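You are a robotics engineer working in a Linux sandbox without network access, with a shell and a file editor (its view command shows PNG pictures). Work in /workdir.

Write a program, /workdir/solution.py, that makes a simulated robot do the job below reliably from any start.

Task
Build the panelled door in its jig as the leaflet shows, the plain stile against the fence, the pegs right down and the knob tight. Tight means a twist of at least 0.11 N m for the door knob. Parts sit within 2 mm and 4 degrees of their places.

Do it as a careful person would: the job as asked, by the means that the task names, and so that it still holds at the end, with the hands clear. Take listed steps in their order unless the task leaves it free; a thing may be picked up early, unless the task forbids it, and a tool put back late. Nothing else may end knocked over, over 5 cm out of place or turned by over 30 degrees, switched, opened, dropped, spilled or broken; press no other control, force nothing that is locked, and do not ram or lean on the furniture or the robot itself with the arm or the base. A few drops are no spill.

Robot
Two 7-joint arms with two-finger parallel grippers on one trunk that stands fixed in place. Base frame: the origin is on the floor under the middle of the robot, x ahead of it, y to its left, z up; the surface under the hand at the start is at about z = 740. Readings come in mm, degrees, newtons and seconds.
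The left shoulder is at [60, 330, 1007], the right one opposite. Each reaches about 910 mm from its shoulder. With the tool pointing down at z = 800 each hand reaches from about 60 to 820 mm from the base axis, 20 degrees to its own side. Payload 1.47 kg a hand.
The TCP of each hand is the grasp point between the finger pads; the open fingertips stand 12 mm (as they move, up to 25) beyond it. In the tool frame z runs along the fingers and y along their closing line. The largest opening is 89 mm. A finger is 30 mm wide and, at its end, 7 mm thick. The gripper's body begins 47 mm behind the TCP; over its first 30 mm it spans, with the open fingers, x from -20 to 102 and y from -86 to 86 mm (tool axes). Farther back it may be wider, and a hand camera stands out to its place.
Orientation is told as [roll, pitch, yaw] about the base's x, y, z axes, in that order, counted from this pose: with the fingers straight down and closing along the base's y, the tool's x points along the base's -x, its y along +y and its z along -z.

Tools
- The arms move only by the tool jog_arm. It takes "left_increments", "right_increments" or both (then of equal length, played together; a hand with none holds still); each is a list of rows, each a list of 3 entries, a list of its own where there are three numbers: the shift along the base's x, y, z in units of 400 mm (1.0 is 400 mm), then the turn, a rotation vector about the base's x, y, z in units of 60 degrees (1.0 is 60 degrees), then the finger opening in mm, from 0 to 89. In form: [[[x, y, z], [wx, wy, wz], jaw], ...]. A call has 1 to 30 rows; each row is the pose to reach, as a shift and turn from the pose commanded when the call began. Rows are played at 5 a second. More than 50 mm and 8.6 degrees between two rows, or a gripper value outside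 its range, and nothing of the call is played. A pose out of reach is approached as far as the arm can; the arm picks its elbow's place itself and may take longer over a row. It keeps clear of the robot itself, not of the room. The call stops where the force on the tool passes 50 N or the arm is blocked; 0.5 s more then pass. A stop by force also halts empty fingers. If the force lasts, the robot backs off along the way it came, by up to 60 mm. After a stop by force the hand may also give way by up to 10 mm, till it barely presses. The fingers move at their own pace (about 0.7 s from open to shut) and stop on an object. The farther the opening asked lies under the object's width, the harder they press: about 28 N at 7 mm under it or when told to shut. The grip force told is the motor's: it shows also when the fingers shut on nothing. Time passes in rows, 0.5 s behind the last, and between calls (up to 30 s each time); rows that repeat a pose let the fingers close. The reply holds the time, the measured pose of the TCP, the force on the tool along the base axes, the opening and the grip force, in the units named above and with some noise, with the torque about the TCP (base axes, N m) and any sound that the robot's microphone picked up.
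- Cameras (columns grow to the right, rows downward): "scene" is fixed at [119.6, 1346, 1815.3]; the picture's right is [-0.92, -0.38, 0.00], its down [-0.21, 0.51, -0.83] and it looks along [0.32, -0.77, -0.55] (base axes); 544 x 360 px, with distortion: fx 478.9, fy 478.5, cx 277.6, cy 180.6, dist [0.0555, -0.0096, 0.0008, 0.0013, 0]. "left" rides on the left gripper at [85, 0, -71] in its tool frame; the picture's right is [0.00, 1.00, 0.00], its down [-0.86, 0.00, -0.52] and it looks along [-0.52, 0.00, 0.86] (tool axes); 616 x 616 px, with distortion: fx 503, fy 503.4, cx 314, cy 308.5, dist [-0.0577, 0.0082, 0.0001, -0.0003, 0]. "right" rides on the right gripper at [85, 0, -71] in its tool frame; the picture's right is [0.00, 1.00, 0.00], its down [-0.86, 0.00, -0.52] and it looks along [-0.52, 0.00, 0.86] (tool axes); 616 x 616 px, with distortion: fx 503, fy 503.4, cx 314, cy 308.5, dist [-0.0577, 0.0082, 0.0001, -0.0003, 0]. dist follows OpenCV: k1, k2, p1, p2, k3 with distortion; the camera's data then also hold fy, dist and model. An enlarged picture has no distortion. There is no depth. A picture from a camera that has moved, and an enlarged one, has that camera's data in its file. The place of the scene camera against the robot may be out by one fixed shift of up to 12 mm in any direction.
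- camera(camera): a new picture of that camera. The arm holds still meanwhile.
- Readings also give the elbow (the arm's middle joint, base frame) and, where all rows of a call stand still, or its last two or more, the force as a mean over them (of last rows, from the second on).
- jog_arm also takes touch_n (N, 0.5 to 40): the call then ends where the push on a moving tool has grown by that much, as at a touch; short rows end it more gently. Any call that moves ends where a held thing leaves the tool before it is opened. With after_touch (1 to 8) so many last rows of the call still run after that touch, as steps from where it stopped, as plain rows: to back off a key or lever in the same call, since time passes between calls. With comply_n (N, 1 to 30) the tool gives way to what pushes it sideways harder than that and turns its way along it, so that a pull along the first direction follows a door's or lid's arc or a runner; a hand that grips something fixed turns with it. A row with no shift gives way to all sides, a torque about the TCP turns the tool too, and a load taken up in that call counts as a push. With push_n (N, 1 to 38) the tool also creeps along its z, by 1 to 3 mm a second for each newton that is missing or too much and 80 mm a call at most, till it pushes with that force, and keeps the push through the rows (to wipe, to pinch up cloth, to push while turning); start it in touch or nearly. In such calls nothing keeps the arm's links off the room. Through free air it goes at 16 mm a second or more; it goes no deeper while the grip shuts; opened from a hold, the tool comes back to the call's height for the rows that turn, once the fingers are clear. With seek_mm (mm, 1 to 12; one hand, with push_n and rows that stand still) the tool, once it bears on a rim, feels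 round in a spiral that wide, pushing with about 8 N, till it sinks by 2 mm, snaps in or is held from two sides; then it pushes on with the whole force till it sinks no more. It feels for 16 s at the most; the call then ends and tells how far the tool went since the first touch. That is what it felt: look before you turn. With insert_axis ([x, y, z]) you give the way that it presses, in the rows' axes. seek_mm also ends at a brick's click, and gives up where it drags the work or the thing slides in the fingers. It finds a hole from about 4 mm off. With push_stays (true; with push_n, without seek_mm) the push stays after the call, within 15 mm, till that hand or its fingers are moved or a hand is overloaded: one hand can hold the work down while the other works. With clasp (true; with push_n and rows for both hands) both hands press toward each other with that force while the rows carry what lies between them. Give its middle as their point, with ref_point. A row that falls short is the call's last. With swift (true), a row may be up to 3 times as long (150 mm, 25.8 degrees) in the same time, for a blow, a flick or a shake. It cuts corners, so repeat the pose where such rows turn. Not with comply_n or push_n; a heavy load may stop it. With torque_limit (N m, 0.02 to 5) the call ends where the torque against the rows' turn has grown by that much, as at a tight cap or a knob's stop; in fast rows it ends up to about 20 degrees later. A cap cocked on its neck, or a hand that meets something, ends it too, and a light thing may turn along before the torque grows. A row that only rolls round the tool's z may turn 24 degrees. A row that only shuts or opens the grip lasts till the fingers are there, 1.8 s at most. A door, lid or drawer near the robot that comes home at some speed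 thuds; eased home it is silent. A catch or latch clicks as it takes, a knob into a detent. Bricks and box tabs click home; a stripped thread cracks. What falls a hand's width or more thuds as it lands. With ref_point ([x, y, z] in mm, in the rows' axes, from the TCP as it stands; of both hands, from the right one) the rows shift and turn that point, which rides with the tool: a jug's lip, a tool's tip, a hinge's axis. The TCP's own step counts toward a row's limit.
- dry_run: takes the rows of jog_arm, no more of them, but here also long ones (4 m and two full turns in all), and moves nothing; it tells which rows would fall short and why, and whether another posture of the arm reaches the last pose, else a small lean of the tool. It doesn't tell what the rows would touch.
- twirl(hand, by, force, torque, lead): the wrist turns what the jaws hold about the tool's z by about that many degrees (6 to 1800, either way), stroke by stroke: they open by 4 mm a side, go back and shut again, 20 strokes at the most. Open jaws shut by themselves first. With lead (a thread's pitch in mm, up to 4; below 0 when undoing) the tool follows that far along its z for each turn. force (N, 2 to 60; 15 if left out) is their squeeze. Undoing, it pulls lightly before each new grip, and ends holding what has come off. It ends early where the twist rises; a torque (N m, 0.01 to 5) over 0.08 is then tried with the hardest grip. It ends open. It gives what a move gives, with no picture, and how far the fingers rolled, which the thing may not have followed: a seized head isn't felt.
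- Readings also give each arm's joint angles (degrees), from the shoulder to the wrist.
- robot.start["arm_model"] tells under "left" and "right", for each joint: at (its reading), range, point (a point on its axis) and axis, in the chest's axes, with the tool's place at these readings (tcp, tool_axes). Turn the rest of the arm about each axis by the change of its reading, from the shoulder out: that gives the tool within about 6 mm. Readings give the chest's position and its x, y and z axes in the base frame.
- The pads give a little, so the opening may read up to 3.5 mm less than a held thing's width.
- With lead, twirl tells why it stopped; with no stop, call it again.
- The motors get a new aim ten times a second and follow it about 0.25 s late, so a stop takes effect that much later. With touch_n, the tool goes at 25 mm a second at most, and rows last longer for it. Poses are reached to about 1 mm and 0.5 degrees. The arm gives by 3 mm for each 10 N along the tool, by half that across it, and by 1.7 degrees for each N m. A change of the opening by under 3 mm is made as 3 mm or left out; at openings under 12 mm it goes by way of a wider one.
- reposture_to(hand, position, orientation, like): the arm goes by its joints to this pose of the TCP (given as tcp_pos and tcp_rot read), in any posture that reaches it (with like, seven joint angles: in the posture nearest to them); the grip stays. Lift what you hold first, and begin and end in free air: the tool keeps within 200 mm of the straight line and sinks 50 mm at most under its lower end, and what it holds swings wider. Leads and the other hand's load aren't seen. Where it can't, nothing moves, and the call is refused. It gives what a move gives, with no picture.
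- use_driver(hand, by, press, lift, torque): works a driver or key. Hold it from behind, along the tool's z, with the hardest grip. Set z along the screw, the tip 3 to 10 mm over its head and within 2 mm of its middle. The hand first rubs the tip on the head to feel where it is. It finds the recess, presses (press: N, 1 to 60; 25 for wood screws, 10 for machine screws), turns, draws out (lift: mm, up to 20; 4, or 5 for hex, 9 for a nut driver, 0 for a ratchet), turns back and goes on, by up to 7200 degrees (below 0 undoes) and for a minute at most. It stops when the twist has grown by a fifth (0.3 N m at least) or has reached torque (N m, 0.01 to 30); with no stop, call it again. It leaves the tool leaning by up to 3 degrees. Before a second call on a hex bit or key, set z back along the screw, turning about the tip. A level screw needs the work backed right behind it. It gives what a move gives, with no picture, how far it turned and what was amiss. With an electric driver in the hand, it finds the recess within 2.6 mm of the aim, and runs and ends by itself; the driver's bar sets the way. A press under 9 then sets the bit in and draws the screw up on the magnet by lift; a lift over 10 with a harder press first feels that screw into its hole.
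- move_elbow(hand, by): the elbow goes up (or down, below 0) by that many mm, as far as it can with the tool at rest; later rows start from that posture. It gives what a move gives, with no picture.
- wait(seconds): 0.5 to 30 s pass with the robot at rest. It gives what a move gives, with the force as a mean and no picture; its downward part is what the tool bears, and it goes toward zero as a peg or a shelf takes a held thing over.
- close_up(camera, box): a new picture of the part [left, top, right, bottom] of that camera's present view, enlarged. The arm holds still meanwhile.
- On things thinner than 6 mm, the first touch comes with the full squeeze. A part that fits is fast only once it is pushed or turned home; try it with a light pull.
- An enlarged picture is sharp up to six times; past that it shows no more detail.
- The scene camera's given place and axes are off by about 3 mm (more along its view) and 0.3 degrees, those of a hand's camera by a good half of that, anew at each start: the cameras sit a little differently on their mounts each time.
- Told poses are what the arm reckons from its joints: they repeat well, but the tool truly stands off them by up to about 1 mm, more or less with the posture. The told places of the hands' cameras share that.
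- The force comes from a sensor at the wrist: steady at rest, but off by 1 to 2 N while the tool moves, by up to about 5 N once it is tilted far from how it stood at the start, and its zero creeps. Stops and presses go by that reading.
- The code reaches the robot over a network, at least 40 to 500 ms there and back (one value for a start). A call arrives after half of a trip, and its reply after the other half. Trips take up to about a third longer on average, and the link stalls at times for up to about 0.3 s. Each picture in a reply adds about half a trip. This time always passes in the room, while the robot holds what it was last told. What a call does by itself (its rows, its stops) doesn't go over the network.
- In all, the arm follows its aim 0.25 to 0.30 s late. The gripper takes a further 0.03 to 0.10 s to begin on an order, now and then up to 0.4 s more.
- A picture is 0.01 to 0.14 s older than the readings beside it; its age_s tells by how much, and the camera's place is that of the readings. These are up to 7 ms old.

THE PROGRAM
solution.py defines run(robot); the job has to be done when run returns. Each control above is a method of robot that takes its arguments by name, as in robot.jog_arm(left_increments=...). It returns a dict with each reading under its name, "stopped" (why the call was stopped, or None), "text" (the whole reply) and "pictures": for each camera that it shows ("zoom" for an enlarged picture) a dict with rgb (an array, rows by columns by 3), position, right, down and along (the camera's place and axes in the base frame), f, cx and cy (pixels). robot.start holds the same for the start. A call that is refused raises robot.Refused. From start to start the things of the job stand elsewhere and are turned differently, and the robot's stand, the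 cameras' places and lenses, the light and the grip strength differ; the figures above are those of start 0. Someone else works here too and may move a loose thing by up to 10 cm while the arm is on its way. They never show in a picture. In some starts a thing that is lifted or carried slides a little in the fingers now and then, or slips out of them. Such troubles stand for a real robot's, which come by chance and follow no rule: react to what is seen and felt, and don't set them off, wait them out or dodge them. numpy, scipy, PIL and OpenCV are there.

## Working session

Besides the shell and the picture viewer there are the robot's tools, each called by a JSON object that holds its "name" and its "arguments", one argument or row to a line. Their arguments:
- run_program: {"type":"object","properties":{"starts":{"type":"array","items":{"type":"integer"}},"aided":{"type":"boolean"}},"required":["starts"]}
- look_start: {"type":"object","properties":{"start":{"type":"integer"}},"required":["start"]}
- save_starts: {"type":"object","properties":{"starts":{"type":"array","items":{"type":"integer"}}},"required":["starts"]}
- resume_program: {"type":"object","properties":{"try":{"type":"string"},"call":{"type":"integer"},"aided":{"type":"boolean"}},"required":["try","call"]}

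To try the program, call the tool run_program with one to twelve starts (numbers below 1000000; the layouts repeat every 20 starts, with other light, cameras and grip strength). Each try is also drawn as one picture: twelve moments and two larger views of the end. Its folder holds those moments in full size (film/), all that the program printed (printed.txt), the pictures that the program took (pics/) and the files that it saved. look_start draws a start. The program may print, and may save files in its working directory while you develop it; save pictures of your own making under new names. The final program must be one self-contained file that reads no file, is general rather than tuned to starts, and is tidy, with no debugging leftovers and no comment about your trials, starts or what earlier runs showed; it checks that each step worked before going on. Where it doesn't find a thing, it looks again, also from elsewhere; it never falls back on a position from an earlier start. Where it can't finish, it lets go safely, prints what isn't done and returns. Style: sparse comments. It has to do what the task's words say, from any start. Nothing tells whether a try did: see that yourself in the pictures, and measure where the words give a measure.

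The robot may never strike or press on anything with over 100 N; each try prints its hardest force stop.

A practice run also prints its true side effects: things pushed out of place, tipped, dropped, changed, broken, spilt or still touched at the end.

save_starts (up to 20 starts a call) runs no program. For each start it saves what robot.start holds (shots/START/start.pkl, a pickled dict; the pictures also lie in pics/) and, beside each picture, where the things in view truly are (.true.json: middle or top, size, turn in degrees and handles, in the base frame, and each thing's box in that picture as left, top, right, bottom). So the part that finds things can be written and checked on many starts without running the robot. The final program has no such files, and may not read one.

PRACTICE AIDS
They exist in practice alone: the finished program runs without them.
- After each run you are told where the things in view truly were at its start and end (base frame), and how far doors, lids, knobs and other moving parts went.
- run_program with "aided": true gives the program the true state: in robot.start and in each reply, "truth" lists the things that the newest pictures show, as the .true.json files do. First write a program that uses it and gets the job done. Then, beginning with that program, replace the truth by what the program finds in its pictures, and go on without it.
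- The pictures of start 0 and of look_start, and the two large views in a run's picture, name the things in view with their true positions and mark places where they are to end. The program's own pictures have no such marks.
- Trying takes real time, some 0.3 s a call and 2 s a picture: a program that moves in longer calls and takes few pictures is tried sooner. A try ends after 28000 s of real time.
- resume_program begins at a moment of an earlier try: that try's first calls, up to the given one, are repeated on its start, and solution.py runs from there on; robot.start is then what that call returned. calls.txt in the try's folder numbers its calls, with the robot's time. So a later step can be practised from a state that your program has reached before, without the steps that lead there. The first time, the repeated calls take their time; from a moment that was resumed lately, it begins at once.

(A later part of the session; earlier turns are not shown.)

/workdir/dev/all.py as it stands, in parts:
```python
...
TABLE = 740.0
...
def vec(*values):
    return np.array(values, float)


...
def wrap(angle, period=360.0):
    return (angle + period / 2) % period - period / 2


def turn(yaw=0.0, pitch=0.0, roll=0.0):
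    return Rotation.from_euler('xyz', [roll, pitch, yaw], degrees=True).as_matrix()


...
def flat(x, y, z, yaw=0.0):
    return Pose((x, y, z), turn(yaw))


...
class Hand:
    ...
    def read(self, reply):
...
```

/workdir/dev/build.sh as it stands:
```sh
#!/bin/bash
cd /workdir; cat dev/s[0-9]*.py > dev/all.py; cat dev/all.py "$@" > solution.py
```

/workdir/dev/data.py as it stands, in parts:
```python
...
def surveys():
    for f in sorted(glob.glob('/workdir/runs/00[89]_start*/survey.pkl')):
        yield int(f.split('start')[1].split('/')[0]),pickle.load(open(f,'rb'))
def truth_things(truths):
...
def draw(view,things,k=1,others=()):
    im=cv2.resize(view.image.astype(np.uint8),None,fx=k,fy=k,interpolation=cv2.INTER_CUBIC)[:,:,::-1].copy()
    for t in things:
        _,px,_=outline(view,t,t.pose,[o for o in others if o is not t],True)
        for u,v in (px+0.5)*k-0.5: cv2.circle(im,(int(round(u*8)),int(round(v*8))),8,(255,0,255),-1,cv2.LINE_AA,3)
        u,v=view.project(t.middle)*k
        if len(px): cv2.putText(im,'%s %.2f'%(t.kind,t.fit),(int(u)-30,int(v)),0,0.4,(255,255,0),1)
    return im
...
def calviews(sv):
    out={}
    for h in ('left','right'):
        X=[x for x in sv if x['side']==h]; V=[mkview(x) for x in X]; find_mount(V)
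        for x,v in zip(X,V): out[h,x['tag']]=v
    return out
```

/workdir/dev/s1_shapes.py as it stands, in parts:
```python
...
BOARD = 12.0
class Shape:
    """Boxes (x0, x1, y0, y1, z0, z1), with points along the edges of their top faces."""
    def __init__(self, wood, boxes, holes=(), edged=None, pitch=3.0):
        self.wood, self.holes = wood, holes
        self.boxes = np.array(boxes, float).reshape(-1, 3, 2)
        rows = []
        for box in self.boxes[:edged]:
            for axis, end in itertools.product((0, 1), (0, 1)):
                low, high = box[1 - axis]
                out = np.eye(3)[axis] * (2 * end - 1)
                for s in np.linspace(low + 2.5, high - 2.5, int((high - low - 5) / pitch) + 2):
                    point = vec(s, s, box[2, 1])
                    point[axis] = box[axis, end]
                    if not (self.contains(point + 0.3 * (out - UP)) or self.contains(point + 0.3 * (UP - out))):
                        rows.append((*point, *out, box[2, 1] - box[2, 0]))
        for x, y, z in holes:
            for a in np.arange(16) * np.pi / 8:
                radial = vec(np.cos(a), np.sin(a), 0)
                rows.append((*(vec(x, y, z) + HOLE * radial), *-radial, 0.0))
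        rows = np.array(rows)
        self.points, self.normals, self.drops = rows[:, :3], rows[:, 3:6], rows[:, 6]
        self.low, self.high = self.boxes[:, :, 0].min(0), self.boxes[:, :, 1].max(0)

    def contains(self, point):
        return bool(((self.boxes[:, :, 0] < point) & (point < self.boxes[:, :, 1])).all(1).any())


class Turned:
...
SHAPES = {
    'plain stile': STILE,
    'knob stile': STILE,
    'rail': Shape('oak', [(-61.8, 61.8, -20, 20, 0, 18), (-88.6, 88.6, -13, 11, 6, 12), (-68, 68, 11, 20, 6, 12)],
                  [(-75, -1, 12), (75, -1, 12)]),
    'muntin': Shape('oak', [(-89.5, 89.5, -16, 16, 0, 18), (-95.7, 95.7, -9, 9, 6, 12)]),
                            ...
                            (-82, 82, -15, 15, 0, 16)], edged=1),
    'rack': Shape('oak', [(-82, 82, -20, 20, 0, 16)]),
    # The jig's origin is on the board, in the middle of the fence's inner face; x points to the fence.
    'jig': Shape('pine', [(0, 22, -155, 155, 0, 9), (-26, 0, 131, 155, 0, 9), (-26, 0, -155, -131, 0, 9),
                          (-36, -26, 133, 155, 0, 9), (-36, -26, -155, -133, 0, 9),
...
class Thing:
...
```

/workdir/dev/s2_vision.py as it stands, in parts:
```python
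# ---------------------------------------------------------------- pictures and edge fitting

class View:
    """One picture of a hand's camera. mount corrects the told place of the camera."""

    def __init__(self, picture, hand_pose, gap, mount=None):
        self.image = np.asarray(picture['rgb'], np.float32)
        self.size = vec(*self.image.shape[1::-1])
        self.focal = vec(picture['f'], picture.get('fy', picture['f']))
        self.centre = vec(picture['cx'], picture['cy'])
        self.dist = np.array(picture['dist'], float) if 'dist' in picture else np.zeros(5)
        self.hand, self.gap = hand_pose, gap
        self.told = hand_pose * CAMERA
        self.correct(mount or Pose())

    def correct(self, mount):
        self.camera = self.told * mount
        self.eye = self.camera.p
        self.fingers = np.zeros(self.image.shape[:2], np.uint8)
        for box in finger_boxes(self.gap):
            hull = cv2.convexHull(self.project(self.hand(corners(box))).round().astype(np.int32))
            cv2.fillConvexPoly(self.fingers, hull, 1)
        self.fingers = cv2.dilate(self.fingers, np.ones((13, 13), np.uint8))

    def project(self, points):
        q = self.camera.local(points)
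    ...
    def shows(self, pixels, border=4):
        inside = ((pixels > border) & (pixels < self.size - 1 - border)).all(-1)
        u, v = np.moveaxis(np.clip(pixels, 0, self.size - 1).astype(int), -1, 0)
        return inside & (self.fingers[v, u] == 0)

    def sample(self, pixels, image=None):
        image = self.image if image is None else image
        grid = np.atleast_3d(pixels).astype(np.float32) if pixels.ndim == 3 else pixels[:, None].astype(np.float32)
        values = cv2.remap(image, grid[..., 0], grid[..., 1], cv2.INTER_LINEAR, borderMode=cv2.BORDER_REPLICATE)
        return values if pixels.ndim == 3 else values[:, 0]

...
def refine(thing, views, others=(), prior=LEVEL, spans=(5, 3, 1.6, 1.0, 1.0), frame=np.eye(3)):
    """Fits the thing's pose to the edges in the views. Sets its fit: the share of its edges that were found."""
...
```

View /workdir/tmp/a.png

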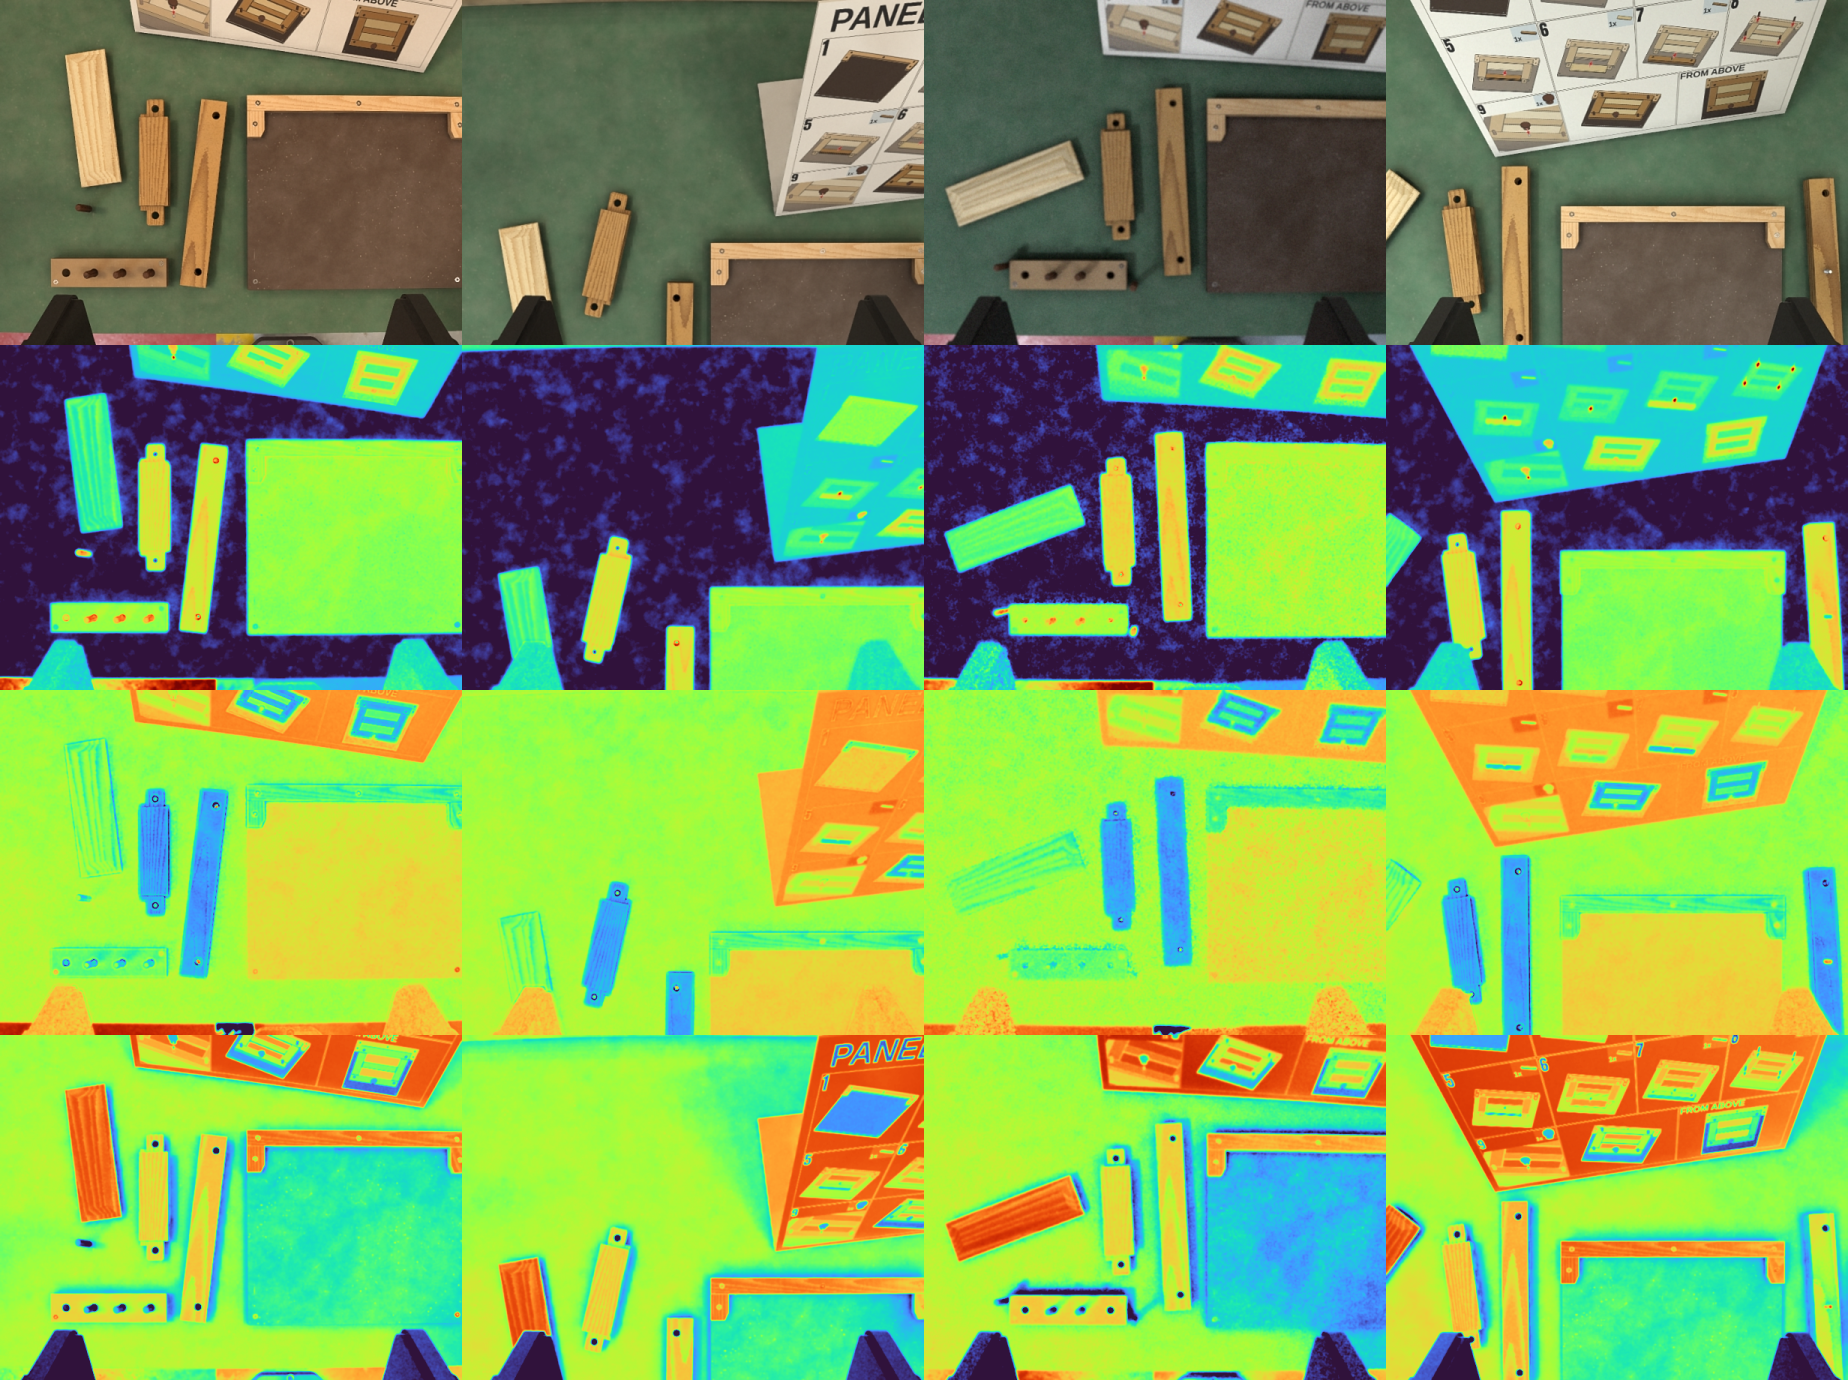

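```bash
cd /workdir; python3 - <<'E'
s=open('dev/s1_shapes.py').read()
s=s.replace("'rack': Shape('oak',","'rack': Shape('beech',").replace("'jig': Shape('pine',","'jig': Shape('beech',")
s=s.replace("""        self.low, self.high = self.boxes[:, :, 0].min(0), self.boxes[:, :, 1].max(0)

    def contains""","""        self.low, self.high = self.boxes[:, :, 0].min(0), self.boxes[:, :, 1].max(0)
        (x0, x1), (y0, y1), (_, top) = self.boxes[0]
        xs, ys = (np.linspace(a + 6, b - 6, 11 if b - a > 100 else 3) for a, b in ((x0, x1), (y0, y1)))
        self.face = np.array(list(itertools.product(xs, ys, [top])))

    def contains""")
open('dev/s1_shapes.py','w').write(s)
s=open('dev/s2_vision.py').read()
s=s.replace('''# ---------------------------------------------------------------- pictures and edge fitting

class View:
    """One picture of a hand's camera. mount corrects the told place of the camera."""

    def __init__(self, picture, hand_pose, gap, mount=None):
        self.image = np.asarray(picture['rgb'], np.float32)
''','''# ---------------------------------------------------------------- pictures and edge fitting

# log(R/G), log(G) and log(B/G), counted from the bench top's.
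TINTS = {'bench': (0, 0, 0), 'oak': (0.50, 0.2, -0.25), 'pine': (0.33, 0.6, -0.02), 'beech': (0.43, 0.35, -0.09),
         'walnut': (0.57, -0.6, -0.03), 'board': (0.40, -0.3, 0.10), 'paper': (0.21, 0.65, 0.2)}
TINT_SPREAD = vec(0.09, 0.36, 0.09)


def likeness(tint, *stuffs):
    """Near 1 where the tint is that of one of these materials."""
    misfit = np.min([(((tint - TINTS[stuff]) / TINT_SPREAD) ** 2).sum(-1) for stuff in stuffs], 0)
    return (1 / (1 + (misfit / 3.5) ** 3)).astype(np.float32)


class View:
    """One picture of a hand's camera. mount corrects the told place of the camera."""

    def __init__(self, picture, hand_pose, gap, mount=None, green=(-0.19, 4.7, -0.25)):
        self.image = np.asarray(picture['rgb'], np.float32)
        logs = np.log(cv2.GaussianBlur(self.image, (0, 0), 0.8) + 8)
        tint = logs - logs[..., 1:2] * (1, 0, 1)
        bench = (tint[..., 0] < -0.04) & (tint[..., 2] < -0.06) & (tint[..., 0] + tint[..., 2] < -0.28)
        self.green = np.median(tint[bench], 0) if bench.mean() > 0.08 else green
        self.tint = (tint - self.green).astype(np.float32)
''')
open('dev/s2_vision.py','w').write(s)
E
cat > dev/s2b_find.py <<'E'
# ---------------------------------------------------------------- finding things

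class Mosaic:
    """The views laid together as seen from straight above, true for what lies at height z."""
    CORNER, CELL, SIZE = vec(300, -800), 2.0, (380, 800)

    def __init__(self, views, z):
        self.z = z
        cells = np.moveaxis(np.indices(self.SIZE), 0, -1)
        grid = np.dstack([self.CORNER + self.CELL * cells, np.full(self.SIZE, z)])
        nearest = np.full(self.SIZE, np.inf)
        layers = np.zeros((*self.SIZE, 9), np.float32)
        for view in views:
            pixels = view.project(grid)
            tint = view.sample(pixels, view.tint)
            slopes = [cv2.Sobel(tint, -1, *d) * vec(1, 0.5, 1) / 4 for d in ((0, 1), (1, 0))]
            distance = np.where(view.shows(pixels), np.linalg.norm(grid - view.eye, axis=-1), np.inf)
            layers[distance < nearest] = np.dstack([tint, *slopes])[distance < nearest]
            nearest = np.minimum(nearest, distance)
        self.seen, self.tint = np.isfinite(nearest), layers[..., :3]
        self.edges = []
        for a in np.arange(12) * np.pi / 12:
            step = np.linalg.norm(layers[..., 3:6] * np.cos(a) + layers[..., 6:] * np.sin(a), axis=-1)
            self.edges.append(cv2.GaussianBlur(cv2.dilate(np.clip(step / 0.2 - 0.25, 0, 1), None), (3, 3), 0))
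        self.edges = np.array(self.edges)
        green = cv2.erode(((likeness(self.tint, 'bench') > 0.5) & self.seen).astype(np.uint8), np.ones((7, 7)))
        self.bench = np.ones(self.SIZE, np.uint8)
        if green.any():
            self.bench = cv2.fillConvexPoly(green * 0, cv2.convexHull(cv2.findNonZero(green)), 1)
            self.bench = cv2.dilate(self.bench, np.ones((7, 7)))

    def cells(self, points):
        cells = np.rint((points[..., :2] - self.CORNER) / self.CELL).astype(int)
        return np.clip(cells[..., 0], 0, self.SIZE[0] - 1), np.clip(cells[..., 1], 0, self.SIZE[1] - 1)

    def places(self, mask):
        return self.CORNER + self.CELL * np.argwhere(mask)

    def match(self, kind, count):
        """The best places for a flat shape by its colour and outline: (score, x, y, yaw)."""
        shape = SHAPES[kind]
        colour = likeness(self.tint, shape.wood) * self.seen
        solid = cv2.morphologyEx((colour > 0.3).astype(np.uint8), cv2.MORPH_CLOSE, np.ones((9, 9)))
        depth = cv2.distanceTransform(solid, cv2.DIST_L2, 3) * self.CELL
        spots = self.places(depth > np.ptp(shape.boxes[0, :2], axis=1).min() / 2 - 5)
        centre = shape.face.mean(0)
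        sides = []
        for normal in ((1, 0, 0), (-1, 0, 0), (0, 1, 0), (0, -1, 0)):
            points = shape.points[(shape.normals @ normal > 0.99) & (shape.drops > 0)]
            sides.append((points[np.linspace(0, len(points) - 1, 12).astype(int)] - centre, 90 * abs(normal[1])))
        found = []
        for yaw in np.arange(0, 360 if kind == 'jig' else 180, 1.5):
            R = turn(yaw)
            inside = colour[self.cells(spots[:, None] + ((shape.face - centre) @ R.T)[:, :2])].mean(1)
            good = spots[inside > 0.55]
            if not len(good):
                continue
            edge = np.array([self.edges[int(round((yaw + facing) / 15)) % 12]
                             [self.cells(good[:, None] + (points @ R.T)[:, :2])].mean(1) for points, facing in sides])
            score = np.minimum(inside[inside > 0.55] + 0.15, 1) * edge.mean(0)
            found += [(score[i], *(good[i] - (R @ centre)[:2]), yaw) for i in np.argsort(-score)[:40]]
        best = []
        for one in sorted(found, reverse=True):
            if len(best) < count and all(np.hypot(one[1] - b[1], one[2] - b[2]) > 20 for b in best):
                best.append(one)
        return best


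def find_jig(views):
    jigs = []
    for score, x, y, yaw in Mosaic(views, TABLE + BOARD + 9).match('jig', 2):
        jigs.append(refine(Thing('jig', flat(x, y, TABLE + BOARD, yaw)), views))
    jig = max(jigs, key=lambda thing: thing.fit, default=None)
    return jig if jig and jig.fit > 0.5 else None


def find_leaflet(views):
    """The leaflet, by the long lower edge of the largest white patch on the bench."""
    mosaic = Mosaic(views, TABLE)
    paper = ((likeness(mosaic.tint, 'paper') > 0.5) & mosaic.seen & (mosaic.bench > 0)).astype(np.uint8)
    paper = cv2.morphologyEx(cv2.morphologyEx(paper, cv2.MORPH_CLOSE, np.ones((5, 5))), cv2.MORPH_OPEN, np.ones((3, 3)))
    patches = cv2.findContours(paper, cv2.RETR_EXTERNAL, cv2.CHAIN_APPROX_NONE)[0]
    if not patches:
        return None
    hull = cv2.approxPolyDP(cv2.convexHull(max(patches, key=len)), 2.5, True)[:, 0, ::-1]
    hull = mosaic.CORNER + mosaic.CELL * hull
    for a, b in sorted(zip(hull, np.roll(hull, -1, 0)), key=lambda ends: (ends[0] + ends[1])[0]):
        if 385 < np.linalg.norm(b - a) < 450:
            return Thing('leaflet', flat(*(a + b) / 2, TABLE, wrap(np.degrees(np.arctan2(*(a - b)[::-1])) + 90, 180)))
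    return None
E
dev/build.sh; cat > tmp/t.py <<'E'
from data import *
import time
for n,sv in surveys():
    V=calviews(sv); vs=[V[s,t] for s in ('left','right') for t in ('outer','inner')]
    t0=time.time(); j=find_jig(vs); t1=time.time(); l=find_leaflet(vs)
    tr=[t for x in sv for t in x['truth'] if t['name']=='leaflet']
    if tr:
        t=tr[0]; a=np.radians(t['yaw']+90); e=(t['centre'][0]-96.5*np.cos(a),t['centre'][1]-96.5*np.sin(a),t['yaw']+90)
    else: e=()
    print(n,j,j and round(j.fit,2),'%.1fs'%(t1-t0),l,np.round(e))
    m=Mosaic(vs,758)
    T=truth_things([x['truth'] for x in sv])
    t0=time.time()
    for k in ('plain stile','rail','muntin','panel','rack'):
        r=m.match(k,4)
        print('    ',k,' '.join('%.2f%s'%(s,'*' if any(t.shape is SHAPES[k] and np.hypot(*(t.pose.p[:2]-(x,y)))<5 and abs(wrap(t.pose.yaw-yaw,180))<4 for t in T) else '') for s,x,y,yaw in r),end=';')
    print('%.1fs'%(time.time()-t0))
E
dev/py tmp/t.py
```

```text
0 jig (753.2, -0.2, 752.0 | yaw -0.5, tilt 0.0) 0.56 5.5s leaflet (848.0, 105.0, 740.0 | yaw -8.3, tilt 0.0) []
     plain stile 1.00* 1.00* 0.61 0.59;     rail 0.90* 0.84* 0.61 0.61;     muntin 0.94* 0.67 0.66 0.66;     panel 1.00* 1.00 0.16 0.15;     rack 0.99 0.80 0.71 0.65;2.2s
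21 jig (601.5, -99.7, 752.0 | yaw 0.1, tilt 0.0) 0.72 5.4s leaflet (682.0, -172.0, 740.0 | yaw -4.9, tilt 0.0) [ 680. -172.   -5.]
     plain stile 1.00* 0.99* 0.82 0.79;     rail 0.88* 0.87* 0.69 0.65;     muntin 0.95* 0.68 0.66 0.66;     panel 1.00* 1.00* 0.44 0.18;     rack 0.96 0.65 0.64 0.63;2.4s
22 jig (702.6, 51.4, 752.0 | yaw 0.0, tilt 0.0) 0.67 5.7s leaflet (804.0, -31.0, 740.0 | yaw -10.9, tilt 0.0) [801. -31. -11.]
     plain stile 1.00* 1.00* 0.62 0.41;     rail 0.88* 0.85* 0.63 0.58;     muntin 0.96* 0.72 0.70 0.67;     panel 1.00* 0.99* 0.18 0.14;     rack 0.98 0.67 0.60 0.60;2.7s
23 jig (552.0, 0.9, 752.0 | yaw 0.1, tilt 0.0) 0.54 8.5s leaflet (639.0, -144.0, 740.0 | yaw 6.9, tilt 0.0) [ 638. -146.    7.]
     plain stile 1.00* 0.86 0.74* 0.41;     rail 0.91* 0.91* 0.72 0.68;     muntin 0.96* 0.72 0.71 0.69;     panel 1.00* 0.96* 0.52 0.16;     rack 0.99 0.67 0.66 0.65;4.9s
26 jig (604.4, -1.0, 752.0 | yaw 0.0, tilt 0.0) 0.6 9.3s leaflet (709.0, -48.0, 740.0 | yaw -7.5, tilt 0.0) [706. -49.  -7.]
     plain stile 1.00* 1.00* 0.48 0.46;     rail 0.88* 0.88* 0.59 0.59;     muntin 0.97* 0.76 0.66 0.66;     panel 1.00* 0.99* 0.55 0.30;     rack 0.98 0.69 0.68 0.65;4.4s
27 jig (603.5, 49.1, 752.0 | yaw -0.1, tilt 0.0) 0.98 9.8s leaflet (732.0, 108.0, 740.0 | yaw -4.4, tilt 0.0) [729. 108.  -4.]
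     plain stile 1.00* 1.00* 0.50 0.44;     rail 0.87* 0.84* 0.64 0.50;     muntin 0.97* 0.75 0.68 0.66;     panel 1.00* 1.00* 0.21 0.17;     rack 0.99 0.74 0.73 0.68;5.7s
30 jig (753.7, -51.3, 752.0 | yaw 0.0, tilt 0.0) 0.97 7.9s leaflet (838.0, 42.0, 740.0 | yaw -2.7, tilt 0.0) [835.  43.  -3.]
     plain stile 1.00* 1.00* 0.57 0.52;     rail 0.91* 0.90* 0.62 0.62;     muntin 0.98* 0.71 0.70 0.69;     panel 1.00* 1.00* 0.46 0.42;     rack 0.98 0.63 0.63 0.61;4.1s
31 jig (703.1, 49.5, 752.0 | yaw 0.2, tilt 0.0) 0.7 7.0s leaflet (837.0, 55.0, 740.0 | yaw 11.8, tilt 0.0) [834.  54.  12.]
     plain stile 1.00* 1.00* 0.59 0.59;     rail 0.90* 0.86* 0.55 0.53;     muntin 0.95* 0.67 0.65 0.65;     panel 1.00* 0.94* 0.17 0.13;     rack 1.00 0.67 0.66 0.65;2.4s
32 jig (651.1, 97.7, 752.0 | yaw -0.0, tilt 0.0) 0.89 7.7s leaflet (777.0, 139.0, 740.0 | yaw 7.6, tilt 0.0) [774. 136.   8.]
     plain stile 1.00* 1.00* 0.58 0.53;     rail 0.92* 0.87* 0.61 0.60;     muntin 0.97* 0.75 0.68 0.67;     panel 1.00* 1.00* 0.16 0.15;     rack 0.99 0.70 0.69 0.66;2.5s
34 jig (602.5, 99.4, 752.0 | yaw -0.2, tilt 0.0) 0.95 7.5s leaflet (731.0, 145.0, 740.0 | yaw 8.6, tilt 0.0) [729. 144.   9.]
     plain stile 1.00* 0.99* 0.83 0.55;     rail 0.90* 0.86* 0.63 0.61;     muntin 0.97* 0.65 0.65 0.65;     panel 1.00* 0.99* 0.18 0.16;     rack 0.98 0.68 0.63 0.61;3.8s
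36 jig (604.0, -0.3, 752.0 | yaw -0.1, tilt 0.0) 0.95 7.3s leaflet (681.0, 124.0, 740.0 | yaw 6.4, tilt 0.0) [678. 125.   6.]
     plain stile 1.00* 1.00* 0.58 0.58;     rail 0.91* 0.89* 0.59 0.58;     muntin 0.95* 0.70 0.67 0.67;     panel 0.99* 0.99* 0.58 0.21;     rack 0.98 0.65 0.65 0.64;2.7s
37 None None 7.2s leaflet (863.0, 6.0, 740.0 | yaw 3.5, tilt 0.0) []
     plain stile 1.00* 1.00* 0.57 0.51;     rail 0.92* 0.90* 0.58 0.58;     muntin 0.94* 0.74 0.67 0.66;     panel 1.00* 0.96 0.13 0.10;     rack 1.00 0.71 0.69 0.67;3.2s
39 jig (653.8, 50.3, 752.0 | yaw -0.0, tilt 0.0) 0.66 7.7s leaflet (775.0, -49.0, 740.0 | yaw 2.4, tilt 0.0) [771. -48.   3.]
     plain stile 1.00* 1.00* 0.64 0.62;     rail 0.85* 0.83* 0.60 0.59;     muntin 0.97* 0.68 0.66 0.66;     panel 0.99* 0.96* 0.16 0.10;     rack 0.98 0.70 0.69 0.64;3.4s
```

```bash
cd /workdir; cat > tmp/t.py <<'E'
from data import *
out=[]
for n,sv in surveys():
    if n not in (37,23): continue
    V=calviews(sv); vs=[V[s,t] for s in ('left','right') for t in ('outer','inner')]
    m=Mosaic(vs,761); r=m.match('jig',2); print(r)
    s,x,y,yaw=r[0]
    for key in (('left','inner'),('left','jig'),('right','jig')):
        j=refine(Thing('jig',flat(x,y,752,yaw)),[V[key]]); print(key,j,j.fit)
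        im=draw(V[key],[j],3); u,v=(V[key].project(j.pose(vec(0,100,9)))*3).astype(int)
        im=np.pad(im,((300,300),(400,400),(0,0))); out.append(im[v+120:v+520,u+100:u+700])
cv2.imwrite('tmp/a.png',np.vstack([np.hstack(out[:3]),np.hstack(out[3:])]))
E
dev/py tmp/t.py
```

```text
[(np.float64(0.9917656528222257), np.float64(553.0), np.float64(1.7225278442669096e-15), np.float64(0.0)), (np.float64(0.6564302252227021), np.float64(575.0), np.float64(-3.069639323328998e-15), np.float64(180.0))]
('left', 'inner') jig (553.2, -0.1, 752.0 | yaw 0.0, tilt 0.0) 1.0
('left', 'jig') jig (553.0, -0.0, 752.0 | yaw -0.0, tilt 0.0) 1.0
('right', 'jig') jig (552.5, 0.3, 752.0 | yaw 0.1, tilt 0.0) 1.0
[(np.float64(0.9895542186372497), np.float64(751.0037694252688), np.float64(-0.287946431386603), np.float64(1.5)), (np.float64(0.6925465708392248), np.float64(753.0), np.float64(-28.0), np.float64(0.0))]
('left', 'inner') jig (750.6, 0.8, 752.0 | yaw 0.1, tilt 0.0) 0.9701492537313433
('left', 'jig') jig (751.1, 1.9, 752.0 | yaw 0.1, tilt 0.0) 0.9307359307359307
('right', 'jig') jig (753.6, 0.3, 752.0 | yaw 0.2, tilt 0.0) 1.0
```

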